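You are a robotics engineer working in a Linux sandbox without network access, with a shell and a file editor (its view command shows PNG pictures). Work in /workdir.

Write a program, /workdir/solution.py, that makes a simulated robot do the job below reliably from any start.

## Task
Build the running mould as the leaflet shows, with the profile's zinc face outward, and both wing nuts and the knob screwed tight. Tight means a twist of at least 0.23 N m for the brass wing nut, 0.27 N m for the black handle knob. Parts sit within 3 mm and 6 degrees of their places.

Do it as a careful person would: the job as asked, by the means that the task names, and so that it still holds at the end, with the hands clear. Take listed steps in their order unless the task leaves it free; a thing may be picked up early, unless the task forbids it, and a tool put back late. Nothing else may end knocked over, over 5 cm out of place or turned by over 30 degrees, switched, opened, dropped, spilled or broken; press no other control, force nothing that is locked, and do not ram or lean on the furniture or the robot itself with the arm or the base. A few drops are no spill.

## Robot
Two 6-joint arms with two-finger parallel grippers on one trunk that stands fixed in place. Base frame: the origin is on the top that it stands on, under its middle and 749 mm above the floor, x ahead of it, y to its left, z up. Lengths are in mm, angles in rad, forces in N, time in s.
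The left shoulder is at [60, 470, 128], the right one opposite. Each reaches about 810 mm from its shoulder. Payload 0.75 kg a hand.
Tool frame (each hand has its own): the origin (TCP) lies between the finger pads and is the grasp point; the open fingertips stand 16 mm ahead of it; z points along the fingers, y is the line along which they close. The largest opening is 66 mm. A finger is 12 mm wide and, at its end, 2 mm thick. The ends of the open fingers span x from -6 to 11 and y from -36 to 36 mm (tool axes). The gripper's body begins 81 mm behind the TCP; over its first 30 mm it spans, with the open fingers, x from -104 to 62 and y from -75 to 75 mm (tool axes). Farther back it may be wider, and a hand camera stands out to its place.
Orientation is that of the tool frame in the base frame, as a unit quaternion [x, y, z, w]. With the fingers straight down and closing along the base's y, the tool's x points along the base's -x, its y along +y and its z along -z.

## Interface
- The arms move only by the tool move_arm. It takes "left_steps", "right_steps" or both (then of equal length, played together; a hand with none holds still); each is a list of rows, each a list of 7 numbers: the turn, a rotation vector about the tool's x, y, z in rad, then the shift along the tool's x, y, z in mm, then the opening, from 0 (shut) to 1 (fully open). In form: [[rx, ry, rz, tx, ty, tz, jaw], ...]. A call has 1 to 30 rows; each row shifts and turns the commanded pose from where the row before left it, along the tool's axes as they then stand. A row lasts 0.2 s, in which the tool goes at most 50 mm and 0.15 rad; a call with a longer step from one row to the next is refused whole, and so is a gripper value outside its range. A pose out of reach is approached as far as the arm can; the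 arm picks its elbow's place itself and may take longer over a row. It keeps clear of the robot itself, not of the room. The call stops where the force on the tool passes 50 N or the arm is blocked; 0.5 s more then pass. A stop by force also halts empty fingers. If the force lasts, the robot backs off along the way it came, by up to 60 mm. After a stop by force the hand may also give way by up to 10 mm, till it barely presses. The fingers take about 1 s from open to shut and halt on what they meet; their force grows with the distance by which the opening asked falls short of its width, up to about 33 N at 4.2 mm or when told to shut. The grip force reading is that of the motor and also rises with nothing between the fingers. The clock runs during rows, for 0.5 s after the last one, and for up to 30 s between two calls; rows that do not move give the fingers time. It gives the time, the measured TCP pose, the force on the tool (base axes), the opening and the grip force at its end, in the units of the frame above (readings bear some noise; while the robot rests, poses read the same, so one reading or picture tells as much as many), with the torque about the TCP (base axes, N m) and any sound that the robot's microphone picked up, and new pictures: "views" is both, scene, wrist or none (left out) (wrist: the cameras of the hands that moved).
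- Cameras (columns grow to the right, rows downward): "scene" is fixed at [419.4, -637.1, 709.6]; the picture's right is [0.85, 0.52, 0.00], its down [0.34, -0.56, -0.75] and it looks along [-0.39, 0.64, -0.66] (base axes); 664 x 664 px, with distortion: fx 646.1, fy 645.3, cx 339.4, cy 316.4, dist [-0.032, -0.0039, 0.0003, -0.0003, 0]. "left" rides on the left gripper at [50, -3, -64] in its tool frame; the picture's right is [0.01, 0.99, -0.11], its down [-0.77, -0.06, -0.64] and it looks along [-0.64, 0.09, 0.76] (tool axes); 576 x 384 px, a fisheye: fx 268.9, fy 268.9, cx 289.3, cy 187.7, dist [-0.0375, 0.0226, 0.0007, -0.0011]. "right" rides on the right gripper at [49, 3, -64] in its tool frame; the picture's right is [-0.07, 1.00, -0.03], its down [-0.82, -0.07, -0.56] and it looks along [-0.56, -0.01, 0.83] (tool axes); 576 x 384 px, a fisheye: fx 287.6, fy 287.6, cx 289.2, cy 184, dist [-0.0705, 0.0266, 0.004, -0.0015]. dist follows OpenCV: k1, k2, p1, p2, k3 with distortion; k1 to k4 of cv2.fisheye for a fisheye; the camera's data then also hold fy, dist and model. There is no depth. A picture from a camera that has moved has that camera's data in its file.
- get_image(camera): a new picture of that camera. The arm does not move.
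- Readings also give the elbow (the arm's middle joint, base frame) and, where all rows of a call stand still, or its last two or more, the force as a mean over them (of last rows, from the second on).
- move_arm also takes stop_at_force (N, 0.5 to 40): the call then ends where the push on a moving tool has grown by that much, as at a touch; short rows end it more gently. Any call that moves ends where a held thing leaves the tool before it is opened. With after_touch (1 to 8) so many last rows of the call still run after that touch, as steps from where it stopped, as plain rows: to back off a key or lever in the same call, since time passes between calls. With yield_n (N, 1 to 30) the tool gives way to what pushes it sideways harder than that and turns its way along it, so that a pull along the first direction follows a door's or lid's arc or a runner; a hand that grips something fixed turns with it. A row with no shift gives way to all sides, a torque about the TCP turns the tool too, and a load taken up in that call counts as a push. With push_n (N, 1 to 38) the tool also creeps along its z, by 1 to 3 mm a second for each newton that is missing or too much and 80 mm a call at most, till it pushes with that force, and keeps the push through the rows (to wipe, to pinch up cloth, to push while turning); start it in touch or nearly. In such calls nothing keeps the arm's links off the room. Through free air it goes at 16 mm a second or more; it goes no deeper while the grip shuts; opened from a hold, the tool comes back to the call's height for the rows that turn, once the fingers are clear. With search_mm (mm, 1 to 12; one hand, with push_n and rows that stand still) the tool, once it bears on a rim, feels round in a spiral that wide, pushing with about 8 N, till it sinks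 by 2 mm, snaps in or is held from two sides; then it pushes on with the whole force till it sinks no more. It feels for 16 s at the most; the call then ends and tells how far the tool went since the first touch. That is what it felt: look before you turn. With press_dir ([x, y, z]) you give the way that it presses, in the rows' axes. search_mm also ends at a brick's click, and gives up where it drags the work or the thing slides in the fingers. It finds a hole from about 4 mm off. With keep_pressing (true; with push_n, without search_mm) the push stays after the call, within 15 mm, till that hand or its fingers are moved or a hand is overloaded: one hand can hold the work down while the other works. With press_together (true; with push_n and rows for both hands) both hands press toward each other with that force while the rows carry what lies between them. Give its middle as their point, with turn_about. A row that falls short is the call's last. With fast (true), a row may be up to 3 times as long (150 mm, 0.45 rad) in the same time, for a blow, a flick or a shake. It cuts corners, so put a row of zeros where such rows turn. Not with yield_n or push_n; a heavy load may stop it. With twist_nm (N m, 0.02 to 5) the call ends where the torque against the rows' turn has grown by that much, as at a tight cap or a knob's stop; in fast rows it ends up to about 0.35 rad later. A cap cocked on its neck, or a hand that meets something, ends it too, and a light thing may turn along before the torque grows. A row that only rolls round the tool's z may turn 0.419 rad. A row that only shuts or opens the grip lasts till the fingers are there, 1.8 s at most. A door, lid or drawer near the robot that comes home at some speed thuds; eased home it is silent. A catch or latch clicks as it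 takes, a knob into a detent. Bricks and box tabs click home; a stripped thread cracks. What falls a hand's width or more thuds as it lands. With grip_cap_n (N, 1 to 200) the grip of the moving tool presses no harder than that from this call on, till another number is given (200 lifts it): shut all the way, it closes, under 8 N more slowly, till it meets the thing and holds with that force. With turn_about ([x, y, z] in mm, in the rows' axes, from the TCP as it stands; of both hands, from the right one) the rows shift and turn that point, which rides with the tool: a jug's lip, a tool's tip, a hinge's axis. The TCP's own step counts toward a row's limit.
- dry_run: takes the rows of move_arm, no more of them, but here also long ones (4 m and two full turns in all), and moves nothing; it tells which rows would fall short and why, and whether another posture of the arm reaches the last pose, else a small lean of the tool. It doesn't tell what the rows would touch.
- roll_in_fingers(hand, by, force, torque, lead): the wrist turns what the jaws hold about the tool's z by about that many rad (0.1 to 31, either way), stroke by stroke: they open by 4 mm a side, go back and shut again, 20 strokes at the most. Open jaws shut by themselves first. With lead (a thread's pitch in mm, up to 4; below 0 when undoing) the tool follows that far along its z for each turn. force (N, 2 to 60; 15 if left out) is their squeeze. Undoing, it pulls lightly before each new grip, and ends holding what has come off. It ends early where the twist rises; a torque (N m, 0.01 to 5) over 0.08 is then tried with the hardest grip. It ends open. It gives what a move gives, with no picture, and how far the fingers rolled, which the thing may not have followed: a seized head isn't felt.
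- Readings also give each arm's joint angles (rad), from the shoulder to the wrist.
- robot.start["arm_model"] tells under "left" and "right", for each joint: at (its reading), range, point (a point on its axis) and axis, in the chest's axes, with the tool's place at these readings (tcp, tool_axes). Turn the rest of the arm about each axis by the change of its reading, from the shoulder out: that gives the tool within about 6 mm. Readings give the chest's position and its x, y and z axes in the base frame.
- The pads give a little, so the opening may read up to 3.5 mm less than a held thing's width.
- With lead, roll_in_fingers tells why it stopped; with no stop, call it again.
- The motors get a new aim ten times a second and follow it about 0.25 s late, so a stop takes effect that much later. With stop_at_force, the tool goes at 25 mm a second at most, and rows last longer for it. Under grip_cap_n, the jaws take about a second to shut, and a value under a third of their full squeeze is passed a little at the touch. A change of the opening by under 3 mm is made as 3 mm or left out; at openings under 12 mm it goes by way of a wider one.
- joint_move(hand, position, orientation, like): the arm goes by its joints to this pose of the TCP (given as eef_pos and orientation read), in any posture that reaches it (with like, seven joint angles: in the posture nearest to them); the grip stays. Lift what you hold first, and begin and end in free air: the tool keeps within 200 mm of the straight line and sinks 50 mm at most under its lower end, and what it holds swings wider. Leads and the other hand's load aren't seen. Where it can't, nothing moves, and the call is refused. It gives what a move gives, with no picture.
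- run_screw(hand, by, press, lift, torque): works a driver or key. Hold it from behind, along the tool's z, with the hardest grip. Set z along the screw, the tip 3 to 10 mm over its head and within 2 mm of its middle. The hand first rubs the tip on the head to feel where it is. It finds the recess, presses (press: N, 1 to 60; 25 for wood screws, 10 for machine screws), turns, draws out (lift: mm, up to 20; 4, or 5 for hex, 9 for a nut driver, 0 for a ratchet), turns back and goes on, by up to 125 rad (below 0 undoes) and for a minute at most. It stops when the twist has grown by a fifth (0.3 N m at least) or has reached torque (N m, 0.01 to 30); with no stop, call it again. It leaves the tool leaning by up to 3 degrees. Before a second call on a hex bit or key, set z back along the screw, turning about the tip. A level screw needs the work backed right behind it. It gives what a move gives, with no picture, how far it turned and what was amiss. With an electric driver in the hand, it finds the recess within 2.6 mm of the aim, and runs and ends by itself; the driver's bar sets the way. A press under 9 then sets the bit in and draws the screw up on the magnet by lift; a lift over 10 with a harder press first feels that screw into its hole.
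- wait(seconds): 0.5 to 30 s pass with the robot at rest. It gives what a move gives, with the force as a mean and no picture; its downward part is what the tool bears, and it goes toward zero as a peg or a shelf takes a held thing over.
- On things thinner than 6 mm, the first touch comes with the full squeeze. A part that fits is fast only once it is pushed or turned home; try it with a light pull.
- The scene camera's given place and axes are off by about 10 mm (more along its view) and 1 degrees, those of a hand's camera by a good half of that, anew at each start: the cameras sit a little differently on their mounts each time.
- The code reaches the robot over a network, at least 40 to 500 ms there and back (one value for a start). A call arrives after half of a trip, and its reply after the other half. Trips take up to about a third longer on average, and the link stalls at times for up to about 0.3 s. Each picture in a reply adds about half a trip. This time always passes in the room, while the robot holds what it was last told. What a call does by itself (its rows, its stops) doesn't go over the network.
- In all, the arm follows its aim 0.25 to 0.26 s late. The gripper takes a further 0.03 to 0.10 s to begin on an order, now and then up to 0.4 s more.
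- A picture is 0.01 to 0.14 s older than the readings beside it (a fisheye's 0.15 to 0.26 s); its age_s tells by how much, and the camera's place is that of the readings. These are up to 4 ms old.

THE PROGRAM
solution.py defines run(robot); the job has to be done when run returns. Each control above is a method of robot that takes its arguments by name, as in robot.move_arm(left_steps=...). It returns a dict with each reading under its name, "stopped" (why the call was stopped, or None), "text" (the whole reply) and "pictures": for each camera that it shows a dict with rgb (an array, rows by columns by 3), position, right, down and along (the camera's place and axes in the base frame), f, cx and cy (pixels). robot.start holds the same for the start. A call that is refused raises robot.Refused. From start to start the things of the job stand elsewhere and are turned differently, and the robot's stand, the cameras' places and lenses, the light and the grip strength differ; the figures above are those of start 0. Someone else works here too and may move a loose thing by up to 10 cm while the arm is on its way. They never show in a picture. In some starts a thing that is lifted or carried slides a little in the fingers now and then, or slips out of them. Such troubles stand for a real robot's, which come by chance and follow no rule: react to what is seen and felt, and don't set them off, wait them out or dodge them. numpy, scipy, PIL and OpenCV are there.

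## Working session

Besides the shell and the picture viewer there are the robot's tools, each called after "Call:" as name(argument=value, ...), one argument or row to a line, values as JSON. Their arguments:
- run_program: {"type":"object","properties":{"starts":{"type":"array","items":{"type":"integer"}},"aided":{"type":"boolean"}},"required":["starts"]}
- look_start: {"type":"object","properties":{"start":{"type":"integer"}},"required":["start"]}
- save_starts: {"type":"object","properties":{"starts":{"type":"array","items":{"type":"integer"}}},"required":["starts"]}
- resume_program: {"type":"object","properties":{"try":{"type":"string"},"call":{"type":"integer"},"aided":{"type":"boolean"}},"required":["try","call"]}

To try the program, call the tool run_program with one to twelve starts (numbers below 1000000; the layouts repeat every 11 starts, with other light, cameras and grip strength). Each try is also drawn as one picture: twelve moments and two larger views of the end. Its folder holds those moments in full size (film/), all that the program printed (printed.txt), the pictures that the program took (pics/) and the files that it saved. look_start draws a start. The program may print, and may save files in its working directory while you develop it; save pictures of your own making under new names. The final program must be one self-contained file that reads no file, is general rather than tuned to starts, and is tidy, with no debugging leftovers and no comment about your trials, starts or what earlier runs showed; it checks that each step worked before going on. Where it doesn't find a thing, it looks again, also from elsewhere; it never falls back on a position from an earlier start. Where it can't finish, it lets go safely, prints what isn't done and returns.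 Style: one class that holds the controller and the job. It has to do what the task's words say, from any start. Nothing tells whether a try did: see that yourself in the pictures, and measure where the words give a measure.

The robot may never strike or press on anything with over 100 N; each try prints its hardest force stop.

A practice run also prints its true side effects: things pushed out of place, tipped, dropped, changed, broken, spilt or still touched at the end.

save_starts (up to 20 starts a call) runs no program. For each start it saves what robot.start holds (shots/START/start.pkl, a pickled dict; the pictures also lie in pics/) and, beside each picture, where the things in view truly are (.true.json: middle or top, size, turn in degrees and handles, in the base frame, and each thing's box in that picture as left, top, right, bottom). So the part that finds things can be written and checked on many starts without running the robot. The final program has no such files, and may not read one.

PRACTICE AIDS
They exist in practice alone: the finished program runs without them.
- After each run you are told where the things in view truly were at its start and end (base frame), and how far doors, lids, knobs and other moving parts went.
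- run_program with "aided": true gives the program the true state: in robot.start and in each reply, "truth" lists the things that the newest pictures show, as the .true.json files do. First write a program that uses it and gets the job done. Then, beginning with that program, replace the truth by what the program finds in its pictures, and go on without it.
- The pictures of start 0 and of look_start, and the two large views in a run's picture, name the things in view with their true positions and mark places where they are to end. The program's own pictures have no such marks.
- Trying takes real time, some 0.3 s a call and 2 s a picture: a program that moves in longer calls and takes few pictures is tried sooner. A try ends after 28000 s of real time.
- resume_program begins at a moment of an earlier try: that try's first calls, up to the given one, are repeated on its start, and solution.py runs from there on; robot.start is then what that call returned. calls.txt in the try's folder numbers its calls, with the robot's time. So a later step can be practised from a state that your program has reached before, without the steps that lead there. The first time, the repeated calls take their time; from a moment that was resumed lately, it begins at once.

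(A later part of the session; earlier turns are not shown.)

```bash
cd /workdir && wc -l src/*.py && cat src/00_head.py src/01_geom.py src/02_shapes.py
```

```text
   19 src/00_head.py
  174 src/01_geom.py
  163 src/02_shapes.py
  234 src/03_edges.py
  122 src/04_calib.py
   79 src/05_job.py
  198 src/10_motion.py
  200 src/11_sight.py
  226 src/12_plan.py
  404 src/13_hand.py
  139 src/14_build.py
    3 src/99_run.py
 1961 total
"""Builds the plasterer's running mould.

The hand cameras first calibrate both arms on the grain of the bench. Every part is then found
and followed by fitting the edges of its shape to the pictures, on the bench and in the fingers.
Lengths are in mm, angles in rad, and poses are 4 x 4 matrices in the base frame.
"""
from contextlib import suppress
from itertools import islice, product
from types import SimpleNamespace as Record

import cv2
import numpy as np
from numpy.linalg import inv, norm
from scipy.spatial import ConvexHull
from scipy.spatial.distance import cdist
from scipy.spatial.transform import Rotation

RANDOM = np.random.default_rng(0)

# ---------------------------------------------------------------- poses


def rot(axis, angle):
    """Rotation matrix about axis 0, 1 or 2."""
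    c, s = np.cos(angle), np.sin(angle)
    i, j = (axis + 1) % 3, (axis + 2) % 3
    R = np.eye(3)
    R[i, i], R[i, j], R[j, i], R[j, j] = c, -s, s, c
    return R


def rigid(R, p):
    T = np.eye(4)
    T[:3, :3], T[:3, 3] = R, p
    return T


def at(x=0.0, y=0.0, z=0.0, yaw=0.0):
    return rigid(rot(2, yaw), (x, y, z))


def carry(T, points):
    return np.asarray(points, float) @ T[:3, :3].T + T[:3, 3]


def nudge(T, step):
    """T shifted by step[:3] and turned about its own origin by step[3:]."""
    return rigid(Rotation.from_rotvec(step[3:]).as_matrix() @ T[:3, :3], T[:3, 3] + step[:3])


def differ(A, B):
    """The step that nudges B to A."""
    return np.r_[A[:3, 3] - B[:3, 3], Rotation.from_matrix(A[:3, :3] @ B[:3, :3].T).as_rotvec()]


def first(pair):
    return pair[0]


def unit(v):
    return v / (norm(v, axis=-1, keepdims=True) + 1e-12)


def yaw_of(T):
    return np.arctan2(T[1, 0], T[0, 0])


def wrap(angle):
    return (angle + np.pi) % (2 * np.pi) - np.pi


# ---------------------------------------------------------------- cameras


def project(lens, points):
    """Pixels, in a hand's fisheye, of points that are given in its frame."""
    x, y, z = points[..., 0], points[..., 1], points[..., 2]
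    k = [float(c) for c in lens["dist"]]
    r = np.hypot(x, y) + 1e-6
    t = np.arctan2(r, z)
    s = t * t
    gain = np.where(t < 1.35, t * (1 + s * (k[0] + s * (k[1] + s * (k[2] + s * k[3])))), 9) / r
    return np.stack([lens["cx"] + lens["f"] * gain * x, lens["cy"] + lens["fy"] * gain * y], -1)


def pixels_of(view, points):
    return project(view.lens, (points - view.T[:3, 3].astype(points.dtype)) @ view.T[:3, :3].astype(points.dtype))


def camera_pose(lens):
    u, _, v = np.linalg.svd(np.array([lens["right"], lens["down"], lens["along"]]).T)
    return rigid(u @ v, lens["position"])


def sample(image, pixels):
    """Bilinear samples at a two-dimensional array of pixels; zero outside the picture."""
    return cv2.remap(image, pixels.astype(np.float32), None, cv2.INTER_LINEAR)


def blur(image, sigma):
    return cv2.GaussianBlur(image, (0, 0), sigma)


def level_grid(low, high, z, step):
    """Points of a level rectangle; x runs along the columns."""
    x, y = np.meshgrid(np.arange(low[0], high[0], step), np.arange(low[1], high[1], step))
    return np.dstack([x, y, np.full(x.shape, z)]).astype(np.float32)


# ---------------------------------------------------------------- an arm, in its shoulder's frame

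UPPER_ARM, FOREARM, HAND = np.array([59.55, 0.0, 300.0]), 300.0, 199.75
REACH = 600.0                                            # from the shoulder to the wrist
LOW = np.array([-3.0, -1.75, 0.4, -2.2, 0.3, -3.0])
HIGH = np.array([3.0, 1.18, 3.0, 2.2, 2.15, 3.0])
SAG = np.array([0, 2.2, 3.0, 12.0, 12.0, 0]) / 1000      # rad per N m
SLACK = np.array([16, 45, 0, 20, 0, 20]) / 1000          # a turn that gets a joint past its friction
ROLL, STROKE = np.eye(6)[5], np.pi + 0.3                 # the last joint, and the turn it makes to drive a nut
PITCH = np.array([0, 1, 1, 0, 1, 0])                     # the joints that turn as the hand rises or sinks
PARKED = np.array([0, -0.4, 1.6, 0, 1.8, 0])
OPEN, MARGIN = 66.0, 18.0                                # the jaws' widest opening; room to keep on the way
SIDE_GAP = 6.0                                           # room between a part and each finger that passes it
DOWN = rot(1, np.pi)
TIPS, PADS = 15.5, at(3.5, 0, 8)                         # the fingertips and the pads' middle, in the tool's frame


def skeleton(q):
    """Tool pose, a point on each joint's axis, and the axes, at the joint angles q."""
    waist = rot(2, q[0])
    elbow = waist @ rot(1, q[1]) @ UPPER_ARM
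    fore = waist @ rot(1, q[1] + q[2]) @ rot(2, q[3])
    wrist = elbow + FOREARM * fore[:, 2]
    tool = fore @ rot(1, q[4]) @ rot(2, q[5])
    points = np.array([0 * elbow, 0 * elbow, elbow, wrist, wrist, wrist])
    axes = np.array([waist[:, 2], waist[:, 1], waist[:, 1], fore[:, 2], fore[:, 1], tool[:, 2]])
    return rigid(tool, wrist + HAND * tool[:, 2]), points, axes


def forward(q):
    return skeleton(q)[0]


def inverse(T):
    """Elbow-up joint angles of a tool pose; the arm is stretched toward one out of reach."""
    wrist = T[:3, 3] - HAND * T[:3, 2]
    upper, crook = norm(UPPER_ARM), np.arctan2(UPPER_ARM[0], UPPER_ARM[2])
    bend = np.arccos(np.clip((wrist @ wrist - upper**2 - FOREARM**2) / (2 * upper * FOREARM), -1, 1))
    waist = np.arctan2(wrist[1], wrist[0])
    lean = np.arctan2(norm(wrist[:2]), wrist[2])
    lean -= np.arctan2(FOREARM * np.sin(bend), upper + FOREARM * np.cos(bend))
    M = (rot(2, waist) @ rot(1, lean + bend)).T @ T[:3, :3]
    return np.array([waist, lean - crook, bend + crook, np.arctan2(M[1, 2], M[0, 2]),
                     np.arccos(np.clip(M[2, 2], -1, 1)), np.arctan2(M[2, 1], -M[2, 0])])


def stride(turns):
    """About how far the hand goes for these turns of the joints."""
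    return norm(turns * (450, 450, 350, 200, 200, 130))


def weight_torque(q, load=0.0):
    """Torque (N m) on each joint from the arm's weight and a load (kg) in the fingers."""
    T, points, axes = skeleton(q)
    masses = ((2, 0.8, 0.6 * points[2]), (3, 0.75, 0.45 * points[2] + 0.55 * points[3]),
              (6, 0.9, carry(T, (-10, 0, -120))), (6, load, T[:3, 3]))
    torque = np.zeros(6)
    for n, mass, centre in masses:
        lever = centre - points[:n]
        torque[:n] += 9.81e-3 * mass * (lever[:, 0] * axes[:n, 1] - lever[:, 1] * axes[:n, 0])
    return torque


# Balls (x, y, z, radius) that cover a shut finger and the rest of the hand, in the tool's frame, and the mast.
FINGER_BALLS = np.array([(0.5, 1.5, 13, 2.7), (6.5, 1.5, 13, 2.7), (0, 3, 5, 4), (8, 3, 5, 4), (0, 5, -7, 6),
                         (10, 5, -7, 6), (1, 8, -22, 9), (12, 8, -22, 9), (7, 14, -44, 21), (7, 18, -64, 26),
                         (0, 20, -100, 28)])
PALM_BALLS = np.array([(0, 50, -105, 28), (0, -50, -105, 28), (54, 0, -70, 20), (42, 0, -98, 22), (0, 0, -115, 38),
                       (-55, 0, -125, 25), (-88, 0, -112, 35), (0, 0, -160, 40), (0, 0, -200, 48)], float)
MAST_BALLS = np.array([(0, 0, 0, 54), (0, 0, 30, 54), (0, 0, 60, 39)]
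                      + [(-0.28 * (z - 60), 0, z, 32) for z in range(90, 700, 30)])


def arm_balls(q, gap):
    """Balls that cover the hand and, as the last ten, the forearm and the upper arm."""
    T, (_, _, elbow, wrist, _, _), _ = skeleton(q)
    finger = FINGER_BALLS + (0, gap / 2, 0, 0)
    hand = np.vstack([finger, finger * (1, -1, 1, 1), PALM_BALLS])
    hand[:, :3] = carry(T, hand[:, :3])
    share = np.arange(6)[:, None] / 6
    links = np.vstack([elbow + share * (wrist - elbow), (1 - share[1:5]) * elbow])
    return np.vstack([hand, np.hstack([links, np.full((10, 1), 44)])])


# ---------------------------------------------------------------- shapes


def box(xs, ys, zs):
    return np.array(list(product(xs, ys, zs)), float)


def prism(outline, half):
    """An outline in x and z, drawn out along y."""
    return np.array([(x, y, z) for x, z in outline for y in (-half, half)], float)


def turned(profile, x=0.0, y=0.0):
    """A profile of (radius, z), turned about an upright axis."""
    angles = np.arange(24) * np.pi / 12
    return np.array([(x + r * np.cos(a), y + r * np.sin(a), z) for r, z in profile for a in angles])


def stud(x, y, foot, top):
    return turned([(3, foot), (3, top - 1.5), (2, top)], x, y)


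def shape(pieces, holes=(), spacing=3.0, crease=0.45):
    """A solid made of convex pieces, with sample points along its edges and its holes' rims.

    An edge that bends by less than the crease shows only where it is the solid's outline."""
    hulls = [ConvexHull(piece) for piece in pieces]
    planes = [np.unique(hull.equations.round(4), axis=0) for hull in hulls]
    rows = []
    for hull in hulls:
        for face, k in product(range(len(hull.simplices)), range(3)):
            other = hull.neighbors[face, k]
            one, two = hull.equations[face, :3], hull.equations[other, :3]
            if face < other and one @ two < 0.9995:
                a, b = hull.points[np.delete(hull.simplices[face], k)]
                count = max(1, round(norm(b - a) / spacing))
                rows += [(a + (b - a) * (i + 0.5) / count, unit(b - a), one, two) for i in range(count)]
    rows = np.array(rows)
    rounded = (rows[:, 2] * rows[:, 3]).sum(1) > np.cos(crease)
    angles = (np.arange(24)[:, None, None] + 0.5) * np.pi / 12
    probes = rows[:, 0] + 0.2 * (np.cos(angles) * rows[:, 2] + np.sin(angles) * np.cross(rows[:, 1], rows[:, 2]))
    buried = np.any([(probes @ p[:, :3].T + p[:, 3] < 0).all(2) for p in planes], 0).sum(0)
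    real = (buried < 24) & (rounded | (buried != 12))
    rows, rounded = list(rows[real]), list(rounded[real])
    for centre, radius, normal in holes:
        side = np.roll(normal, 1)
        for a in angles.ravel():
            spoke = np.cos(a) * side + np.sin(a) * np.cross(normal, side)
            rows.append((centre + radius * spoke, np.cross(normal, spoke), normal, normal))
            rounded.append(False)
    rows, corners = np.array(rows, float), np.vstack(pieces)
    spots = rows[np.unique(rows[:, 0] // (4 * spacing), axis=0, return_index=True)[1], 0]
    return Record(pieces=pieces, planes=planes, points=rows[:, 0], tangents=rows[:, 1], normals=rows[:, 2:],
                  rounded=np.array(rounded), spots=spots, low=corners.min(0), high=corners.max(0),
                  boxes=np.array([(piece.min(0), piece.max(0)) for piece in pieces]))


def resized(solid, scale):
    lengths = {key: scale * getattr(solid, key) for key in ("points", "spots", "low", "high", "boxes")}
    return Record(**{**vars(solid), **lengths, "planes": [planes * (1, 1, 1, scale) for planes in solid.planes]})


def middle(thing):
    return carry(thing.pose, (thing.solid.low + thing.solid.high) / 2)


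def among(thing, things):
    return any(thing is other for other in things)


def cloud(solid, pose):
    """Small balls along a solid's edges."""
    return np.hstack([carry(pose, solid.spots), np.ones((len(solid.spots), 1))])


def apart(balls, others):
    return (cdist(balls[:, :3], others[:, :3]) - others[:, 3] - balls[:, 3:]).min()


def distance_to(thing, points):
    """Distance of each point from the boxes round a thing's pieces."""
    local = ((points - thing.pose[:3, 3]) @ thing.pose[:3, :3])[:, None]
    outside = np.maximum(thing.solid.boxes[:, 0] - local, local - thing.solid.boxes[:, 1])
    return (norm(outside.clip(0), axis=2) + outside.max(2).clip(None, 0)).min(1)


def blocked(solid, points, eye, margin):
    """Which lines of sight from the points to the eye pass through the solid (all in its frame)."""
    ray = eye - points + 1e-9
    a, b = (solid.low - margin - points) / ray, (solid.high + margin - points) / ray
    near = np.flatnonzero(np.minimum(a, b).max(1).clip(0) < np.maximum(a, b).min(1).clip(None, 1))
    hit = np.zeros(len(points), bool)
    for planes in solid.planes if len(near) else ():
        start = points[near] @ planes[:, :3].T + planes[:, 3] - margin
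        rate = ray[near] @ planes[:, :3].T + 1e-12
        cross = -start / rate
        hit[near] |= np.where(rate < 0, cross, 0).max(1).clip(0) < np.where(rate > 0, cross, 1).min(1).clip(None, 1)
    return hit


TOP, LAP, BRACE = 85.0, 45.0, 12.0    # top of slipper and stock, floor of their joint, a brace's thickness
STUD_X, STUD_Y, HOLES = 165.0, 88.0, 93.5
UP = np.array([0.0, 0.0, 1.0])


def slipper_shape():
    half = prism([(9.7, LAP), (110, LAP), (110, TOP - 6), (104, TOP), (11.8, TOP), (9.7, TOP - 4)], 20)[:, (1, 0, 2)]
    return shape([box((-20, 20), (-110, 110), (0, LAP)), half, half * (1, -1, 1),
                  box((-18, 18), (70.5, 104), (TOP, TOP + BRACE)),
                  stud(0, -STUD_Y, TOP, 108), stud(0, STUD_Y, TOP + BRACE, 120)])


def stock_shape():
    spans = [(-42, 0, -21, 0), (-21, LAP, 21, LAP), (21, 0, 48, 0), (48, 21, 131, 59), (131, 59, 149, 59),
             (149, 59, 174, 39), (174, 39, 188, 10), (188, 10, 196, 0.1), (196, 0, 226, 0)]
    board = [prism([(a, u), (b, v), (b, TOP), (a, TOP)], 9) for a, u, b, v in spans]
    lips = [np.vstack([box(xs, (-23, -15), (0, 75)), box(xs, (-23, -17.7), (80,))])
            for xs in ((23.5, 42.5), (197, 216))]
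    spacers = [box(xs, (-15, -9), (0, 80)) for xs in ((23.5, 32), (207.5, 216))]
    return shape(board + lips + spacers + [stud(STUD_X, 0, TOP, 121)], [((0, 0, TOP), 4, UP)])


def plate_shape():
    spans = [(-85.5, 0, -75, 0), (-75, 12, -20, 19), (-20, 19, -3, 25), (-3, 25, 11.5, 42), (11.5, 50, 26, 50),
             (26, 42, 44, 37), (44, 37, 59, 23), (59, 23, 70, 4), (70, 0, 85.5, 0)]
    sheet = [prism([(a, u), (b, v), (b, 80), (a, 80)], 2.5) for a, u, b, v in spans]
    return shape(sheet + [box((-68, -36), (-2.5, 2.5), (80, 107))],
                 [((-52, 2.5 * side, 97.5), 3.5, np.array([0.0, side, 0.0])) for side in (-1, 1)])


def nut_shape():
    wing = prism([(4.5, 0.5), (8, 0.5), (15.8, 9), (15.8, 19), (11, 19), (4.5, 9)], 2)
    return shape([turned([(8, 0), (8, 9)]), wing, wing * (-1, 1, 1)], [((0, 0, 9), 2.8, UP)], 1.2)


def knob_shape():
    neck, ball = [(11.8, 0), (11.8, 16), (11, 22)], [(11, 22), (17, 31), (19, 42), (15, 51), (4, 55)]
    return shape([turned(neck), turned(ball)], spacing=2.0, crease=1.0)


def finger_shape(side):
    blade = [(x, y, 15.5) for x in (-2, 9) for y in (0, 2.5)]
    blade += [(-10.5, 6, -42), (25.5, 6, -42), (-10.5, 21, -42), (23, 21, -42)]
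    knuckle = [(-13, 9.4, -75), (31, 7.3, -55), (-13, 32, -75), (24, 32, -46), (27, 32, -62), (-13, 32, -46)]
    return shape([np.array(piece, float) * (1, side, 1) for piece in (blade, blade[4:] + knuckle)])


SHAPES = {
    "slipper": slipper_shape(),
    "stock": stock_shape(),
    "plate": plate_shape(),
    "pin": shape([turned([(2.2, 0), (3.85, 4), (3.85, 58)]), turned([(8.85, 58), (8.85, 73.7)])], spacing=2.0),
    "brace": shape([box((-107.5, 107.5), (-13, 13), (0, BRACE))], [((x, 0, BRACE), 3.75, UP) for x in (-HOLES, HOLES)]),
    "nut": nut_shape(),
    "knob": knob_shape(),
    "block": shape([box((-115, 115), (-22, 22), (0, 24))]),
}
ARM_BASE = shape([box((-100, 100), (-45, 45), (-128, -120)), box((-72, 72), (-72, 72), (-128, -120)),
                  box((-58, 58), (-58, 58), (-128, 35)), box((-182, 0), (-42, 42), (-128, -50))], spacing=50)
LEAFLET, LEAFLET_LEAN = shape([box((-230, 230), (0, 80), (0, 325))], spacing=50), rigid(rot(0, -0.6), (0, 0, 0))
FINGERS = {side: finger_shape(side) for side in (-1, 1)}
```

```bash
cd /workdir && cat src/12_plan.py
```

```text
    # ------------------------------------------------------------ choosing grips and places

    def sized(self, pose):
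        return rigid(pose[:3, :3], self.scale * pose[:3, 3])

    def seat(self, step):
        """Where a step's part belongs, as the slipper and the stock now stand."""
        hosts = self.mould + self.site[len(self.mould):]
        a, b = (carry(hosts[host].pose @ self.sized(step.seat), (self.scale * x, 0, 0))
                for host, x in zip(step.hosts, (-HOLES, HOLES)))
        return at(*(a + b) / 2, np.arctan2(b[1] - a[1], b[0] - a[0]))

    def grasps(self, part, touch=None):
        """Tool poses in the part's frame, each with a mark against it."""
        touch = touch or part.kind
        for (rank, hold), spin, slant, tilt in product(enumerate(touch.holds), touch.spins, touch.slants, TILTS):
            pinch = rigid(rot(2, spin + slant) @ DOWN @ rot(1, tilt), self.scale * np.array(hold) + 5 * abs(tilt) * UP)
            grasp = pinch @ at(-PADS[0, 3], 0, touch.beyond - TIPS)
            if np.all(distance_to(part, carry(part.pose @ grasp, PALM_BALLS[:, :3])) > PALM_BALLS[:, 3] + 3):
                yield grasp, 0.15 * ((rank + 1) // 2) + 1.5 * abs(tilt) + 2 * abs(slant)

    def awkwardness(self, arm, tool, part, lift, turns=(0,)):
        """How hard it is to bring a hand straight down to a pose at a part, and turn it there: from 0 to infinity."""
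        low, high = self.posture(arm, at(z=5) @ tool), self.posture(arm, at(z=lift) @ tool)
        if low is None or high is None or stride(low - high) > 250 + 2 * lift:
            return np.inf
        turned = [low + turn * ROLL for turn in turns]
        if not (self.allowed(arm, turned[0]) and self.allowed(arm, turned[-1])):
            return np.inf
        gap = self.scale * part.kind.width + 2 * SIDE_GAP
        room = self.room(np.vstack([self.balls(arm, q, gap)[:-4] for q in turned + [(low + high) / 2, high]]), [part],
                         MAST_BALLS + (0, 0, 0, 12))
        if room < 0 or self.meets_base(arm, low):
            return np.inf
        mishaps = sum(norm(differ(tool, pose) / np.repeat([130, 0.15], 3)) < 1 for pose in arm.mishaps)
        return 5 * max(0, 0.9 - high[2])**2 + max(0, abs(low[5]) - 2.6) + 3 * np.exp(-room / 1.5) + 0.5 * mishaps

    def meets_base(self, arm, q):
        """Whether the robot would hold the hand off the arm's own base in this posture, or just beyond it."""
        tool, key = forward(q), (arm.name, *q.round(2))
        near = norm(tool[:2, 3]) < 215 or (-280 < tool[0, 3] < 0 and abs(tool[1, 3]) < 175)
        if near and key not in self.held_off:
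            beyond = inverse(at(*-8 * unit(tool[:2, 3]), -10) @ tool)
            way = [self.command(arm, q) for q in np.linspace(arm.q, beyond, 12)]
            self.held_off[key] = "last pose" in self.robot.dry_run(**{arm.name + "_steps": self.rows(arm, way)})["text"]
        return self.held_off.get(key, False)

    def plan(self, part, seats, lift=0, arms=None):
        """The best way to take a part where it stands and lower it onto one of the seats, or None."""
        best, known = Record(cost=99), {}

        def rate(arm, tool, lift):
            key = (arm.name, lift, *tool.round(2).ravel())
            if key not in known:
                known[key] = self.awkwardness(arm, tool, part, lift)
            return known[key]

        for (grasp, mark), arm in product(sorted(self.grasps(part), key=lambda pair: pair[1]), arms or self.arms):
            wrist = carry(grasp, (0, 0, -HAND)) + lift * UP
            for seat in seats if mark < best.cost - 0.1 else ():
                if norm(carry(seat, wrist) - arm.base[:3, 3]) < REACH:
                    cost = mark + rate(arm, part.pose @ grasp, 60)
                    cost += rate(arm, seat @ grasp, lift + 25) if cost < best.cost - 0.1 else np.inf
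                    if cost < best.cost:
                        best = Record(cost=cost, part=part, arm=arm, grasp=grasp, seat=seat)
        return best if best.cost < 99 else None

    def plan_step(self, step, part, arms=None):
        seats = [self.seat(step) @ at(z=step.release, yaw=turn) for turn in part.kind.alike]
        return self.plan(part, seats, self.scale * step.entries[0] - step.release, arms)

    def plan_screwing(self, step, part):
        """Which hand turns a part on its stud, from which posture, and how the other holds the mould; or None."""
        stud, best, stroke = self.seat(step), Record(cost=99), np.linspace(0, STROKE + 0.3, 7)
        handles = [(self.mould[0], SLIPPER_ENDS, 0)] * (part.name == "nut")
        handles += [(brace, brace.kind, len(handles)) for brace in self.mould if brace.name == "brace"]
        holds = sorted(((fault + mark / 4 + 2 * np.exp(-norm((handle.pose @ grasp - stud)[:2, 3]) / 60), handle, grasp)
                        for handle, touch, fault in handles for grasp, mark in self.grasps(handle, touch)), key=first)
        height = TIPS + self.scale * part.kind.holds[0][2] + (3.5 if part.name == "nut" else -part.kind.beyond)
        for arm in self.arms:
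            helper, turns = self.other(arm), []
            for yaw in ANY_TURN:
                tool = stud @ rigid(rot(2, yaw) @ DOWN, (0, 0, height))
                if (cost := self.awkwardness(arm, tool, part, 40, stroke)) < best.cost:
                    q = inverse(inv(arm.base) @ tool)
                    turns.append((cost, tool, np.vstack([self.balls(arm, q + turn * ROLL, OPEN) for turn in stroke])))
            for mark, handle, grasp in holds if turns else ():
                if mark + min(turn[0] for turn in turns) < best.cost - 0.1:
                    mark += self.awkwardness(helper, handle.pose @ grasp, handle, handle.kind.hover + 7)
                    for cost, tool, swept in turns if mark < best.cost else ():
                        q = inverse(inv(helper.base) @ handle.pose @ grasp)
                        room = apart(self.balls(helper, q, handle.kind.width), swept)
                        if room > 15 and (cost := cost + mark + 2 * np.exp(-room / 12)) < best.cost:
                            hold = Record(arm=helper, part=handle, grasp=grasp)
                            best = Record(cost=cost, arm=arm, start=inv(stud) @ tool, hold=hold)
        return best if best.cost < 99 else None

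    def on_bench(self, points):
        """How far points lie within the part of the bench that was seen."""
        return -(points[..., :2] @ self.bench_edges[:, :2].T + self.bench_edges[:, 2]).max(-1)

    def stake_out(self, pose):
        self.site = [new_part(name, self.scale, pose) for name in ("slipper", "stock")]
        self.site += [new_part("brace", self.scale, pose @ self.sized(brace_seat(side, 0))) for side in (-1, 1)]

    def in_the_way(self, part):
        """Whether a loose part stands on the site, or so near that the mould would keep the hand from it."""
        if part.name not in ("stock", "brace", "nut", "knob") or among(part, self.mould):
            return False
        site = self.site[:{"stock": 1, "brace": 2}.get(part.name, 4)]
        return any(distance_to(thing, carry(part.pose, part.solid.spots)).min() < 10
                   or distance_to(thing, middle(part)[None]) < 48 for thing in site)

    def plan_aside(self, part, step=None):
        """A plan that sets a part down clear of the site, and where it can be taken to a step's seat; or None."""
        home, spots, fitting = part.pose, [], []
        shoulder = self.nearest(middle(part)).base[:2, 3]
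        for x, y, yaw in RANDOM.uniform((-120, -340, 0), (340, 340, 2 * np.pi), (700, 3)):
            part.pose, far = at(x, y, self.bench, yaw), norm((x, y) - shoulder)
            balls = cloud(part.solid, part.pose)
            within = far < 680 and self.on_bench(balls).min() > 15 and abs(balls[:, 1]).max() < 355
            if within and not self.in_the_way(part):
                spots.append((min(45, self.room(balls, [part])) - max(0, far - 560) / 8, part.pose))
        for room, part.pose in sorted(spots, key=first, reverse=True):
            if room > 5 and len(fitting) < 12 and (not step or price(self.plan_step(step, part)) < 2.5):
                fitting.append(part.pose)
        part.pose = home
        return self.plan(part, fitting)

    def plan_slide(self, part, touch, spots):
        """A plan that slides a part to the first possible spot, touching it elsewhere than at its holds; or None."""
        part.kind = touch
        plan = next(filter(None, (self.plan(part, [spot]) for spot in spots)), None)
        part.kind = KINDS[part.name]
        return plan

    def plan_drag(self, part, step):
        """A plan that slides a brace away from an arm's base, to where it can be picked up; or None."""
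        home, spots = part.pose, []
        away = unit((middle(part) - self.nearest(middle(part)).base[:3, 3]) * (1, 1, 0))
        for length, turn in product((70, 100, 130), (0, 0.5, -0.5, 1, -1, 1.5, -1.5)):
            way = [at(*share * length * rot(2, turn) @ away) @ home for share in (0.25, 0.5, 0.75, 1)]
            balls, part.pose = np.vstack([cloud(part.solid, pose) for pose in way]), way[-1]
            free = self.room(balls, [part]) > 5 and self.on_bench(middle(part)) > 50
            if free and (onward := self.plan_step(step, part)):
                spots.append((onward.cost + length / 500, part.pose))
        part.pose = home
        return self.plan_slide(part, BRACE_BACK, [spot for _, spot in sorted(spots, key=first)])

    def rehearsal(self, site):
        """The costs, one by one, of building the mould with the slipper at this pose."""
        slipper, hands = self.named("slipper")[0], {part.name: self.nearest(middle(part)) for part in self.parts}
        for part in filter(self.in_the_way, self.parts):
            yield 1 + (part.name != "nut") + price(self.plan(part, [part.pose])) / 2
            part.pose = AWAY
        if site is not slipper.pose:
            yield 1.5 + price(self.plan(slipper, [site]))
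        slipper.pose, self.mould = site, [slipper]
        for step in STEPS:
            plan = cheapest(self.plan_step(step, part) for part in self.named(step.kind))
            if plan is None:
                part = min(self.named(step.kind), key=lambda part: part.pose[2, 3])
                if part.pose is not AWAY:
                    yield 1 if part.name == "brace" or not part.kind.foot and self.plan(part, [part.pose]) else np.inf
                part.pose = self.seat(step)
                plan = self.plan_step(step, part, [hands[part.name]])
            if plan is None:
                yield 4
                plan = self.plan_step(step, part)
            yield price(plan)
            plan.part.pose = plan.seat
            self.mould.append(plan.part)
            if step.twist:
                yield price(self.plan_screwing(step, plan.part))

    def rehearse(self, site, limit):
        """What it would cost to build the mould at a site, reckoned no further than the limit."""
        poses, total = [part.pose for part in self.parts], 0
        self.stake_out(site)
        for cost in self.rehearsal(site):
            if (total := total + cost) >= limit:
                break
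        place(self.parts, poses)
        self.mould = []
        return total

    def choose_site(self):
        """A pose for the slipper at which the mould has room and every part can be brought to it."""
        slipper = self.named("slipper")[0]
        sites = np.array([at(x, y, self.bench, yaw) for x, y, yaw in product(
            range(-40, 341, 15), range(-180, 181, 15), np.radians(range(0, 360, 10)))])

        def spread_out(points):
            return self.scale * np.array(points) @ sites[:, :3, :3].transpose(0, 2, 1) + sites[:, None, :3, 3]

        def strain(points, name, reach):
            shoulder = self.nearest(middle(self.named(name)[0])).base[:3, 3]
            return ((norm((spread_out(points) - shoulder)[..., :2], axis=2) - reach).clip(0) / 50)**2

        cost = (strain([(0, 0, 0), (70, -12, 0)], "pin", 500).sum(1)
                + strain([(82, 44, 0), (82, -44, 0)], "brace", 520).clip(0, 1.2).sum(1)
                + strain([(0, STUD_Y, 0), (0, -STUD_Y, 0), (STUD_X, 0, 0)], "knob", 480).clip(0, 1.2).sum(1))
        feet = spread_out([(0, 100, 0), (0, -100, 0), (216, 0, 0)])
        studs = spread_out([(0, STUD_Y, 0), (0, -STUD_Y, 0), (STUD_X, 0, 0), (70, 0, 0)])
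        keep = (cost < 7) & (self.on_bench(feet).min(1) > 0) & (norm(studs[..., :2], axis=2).min(1) > 85)
        sites, cost = sites[keep], cost[keep]
        border = spread_out([(x, y, 10) for x in (-20, 20) for y in range(-110, 111, 20)]
                            + [(x, y, 10) for x in range(-42, 229, 18) for y in (9, -9 - 14 * (x > 0))])
        room = norm(border[..., :2], axis=2).min(1) - 63
        for thing in self.fixtures + self.named("block"):
            room = np.minimum(room, distance_to(thing, border.reshape(-1, 3)).reshape(border.shape[:2]).min(1))
        tight = np.where(room > 6, 2 * np.exp(-room / 10), np.inf)
        for part in self.named("nut") + self.named("brace") + self.named("knob"):
            cost += norm((border - middle(part))[..., :2], axis=2).min(1) < 48
        order = np.argsort(cost + tight + RANDOM.uniform(0, 0.7, len(cost)))
        trials, best = [(tight[k], sites[k]) for k in order[:300] if tight[k] < np.inf], (np.inf, None)
        self.stake_out(slipper.pose)
        if self.room(cloud(self.site[1].solid, slipper.pose), [p for p in self.parts if p.name != "block"]) > 20:
            trials.insert(0, (0, slipper.pose))
        for rank, (mark, site) in enumerate(trials):
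            if rank < 100 or best[0] > 8:
                best = min(best, (mark + self.rehearse(site, best[0] - mark + 0.01), site), key=first)
        if best[1] is None:
            raise RuntimeError("there is no room to build the mould")
        self.stake_out(best[1])
        return best[1]
```

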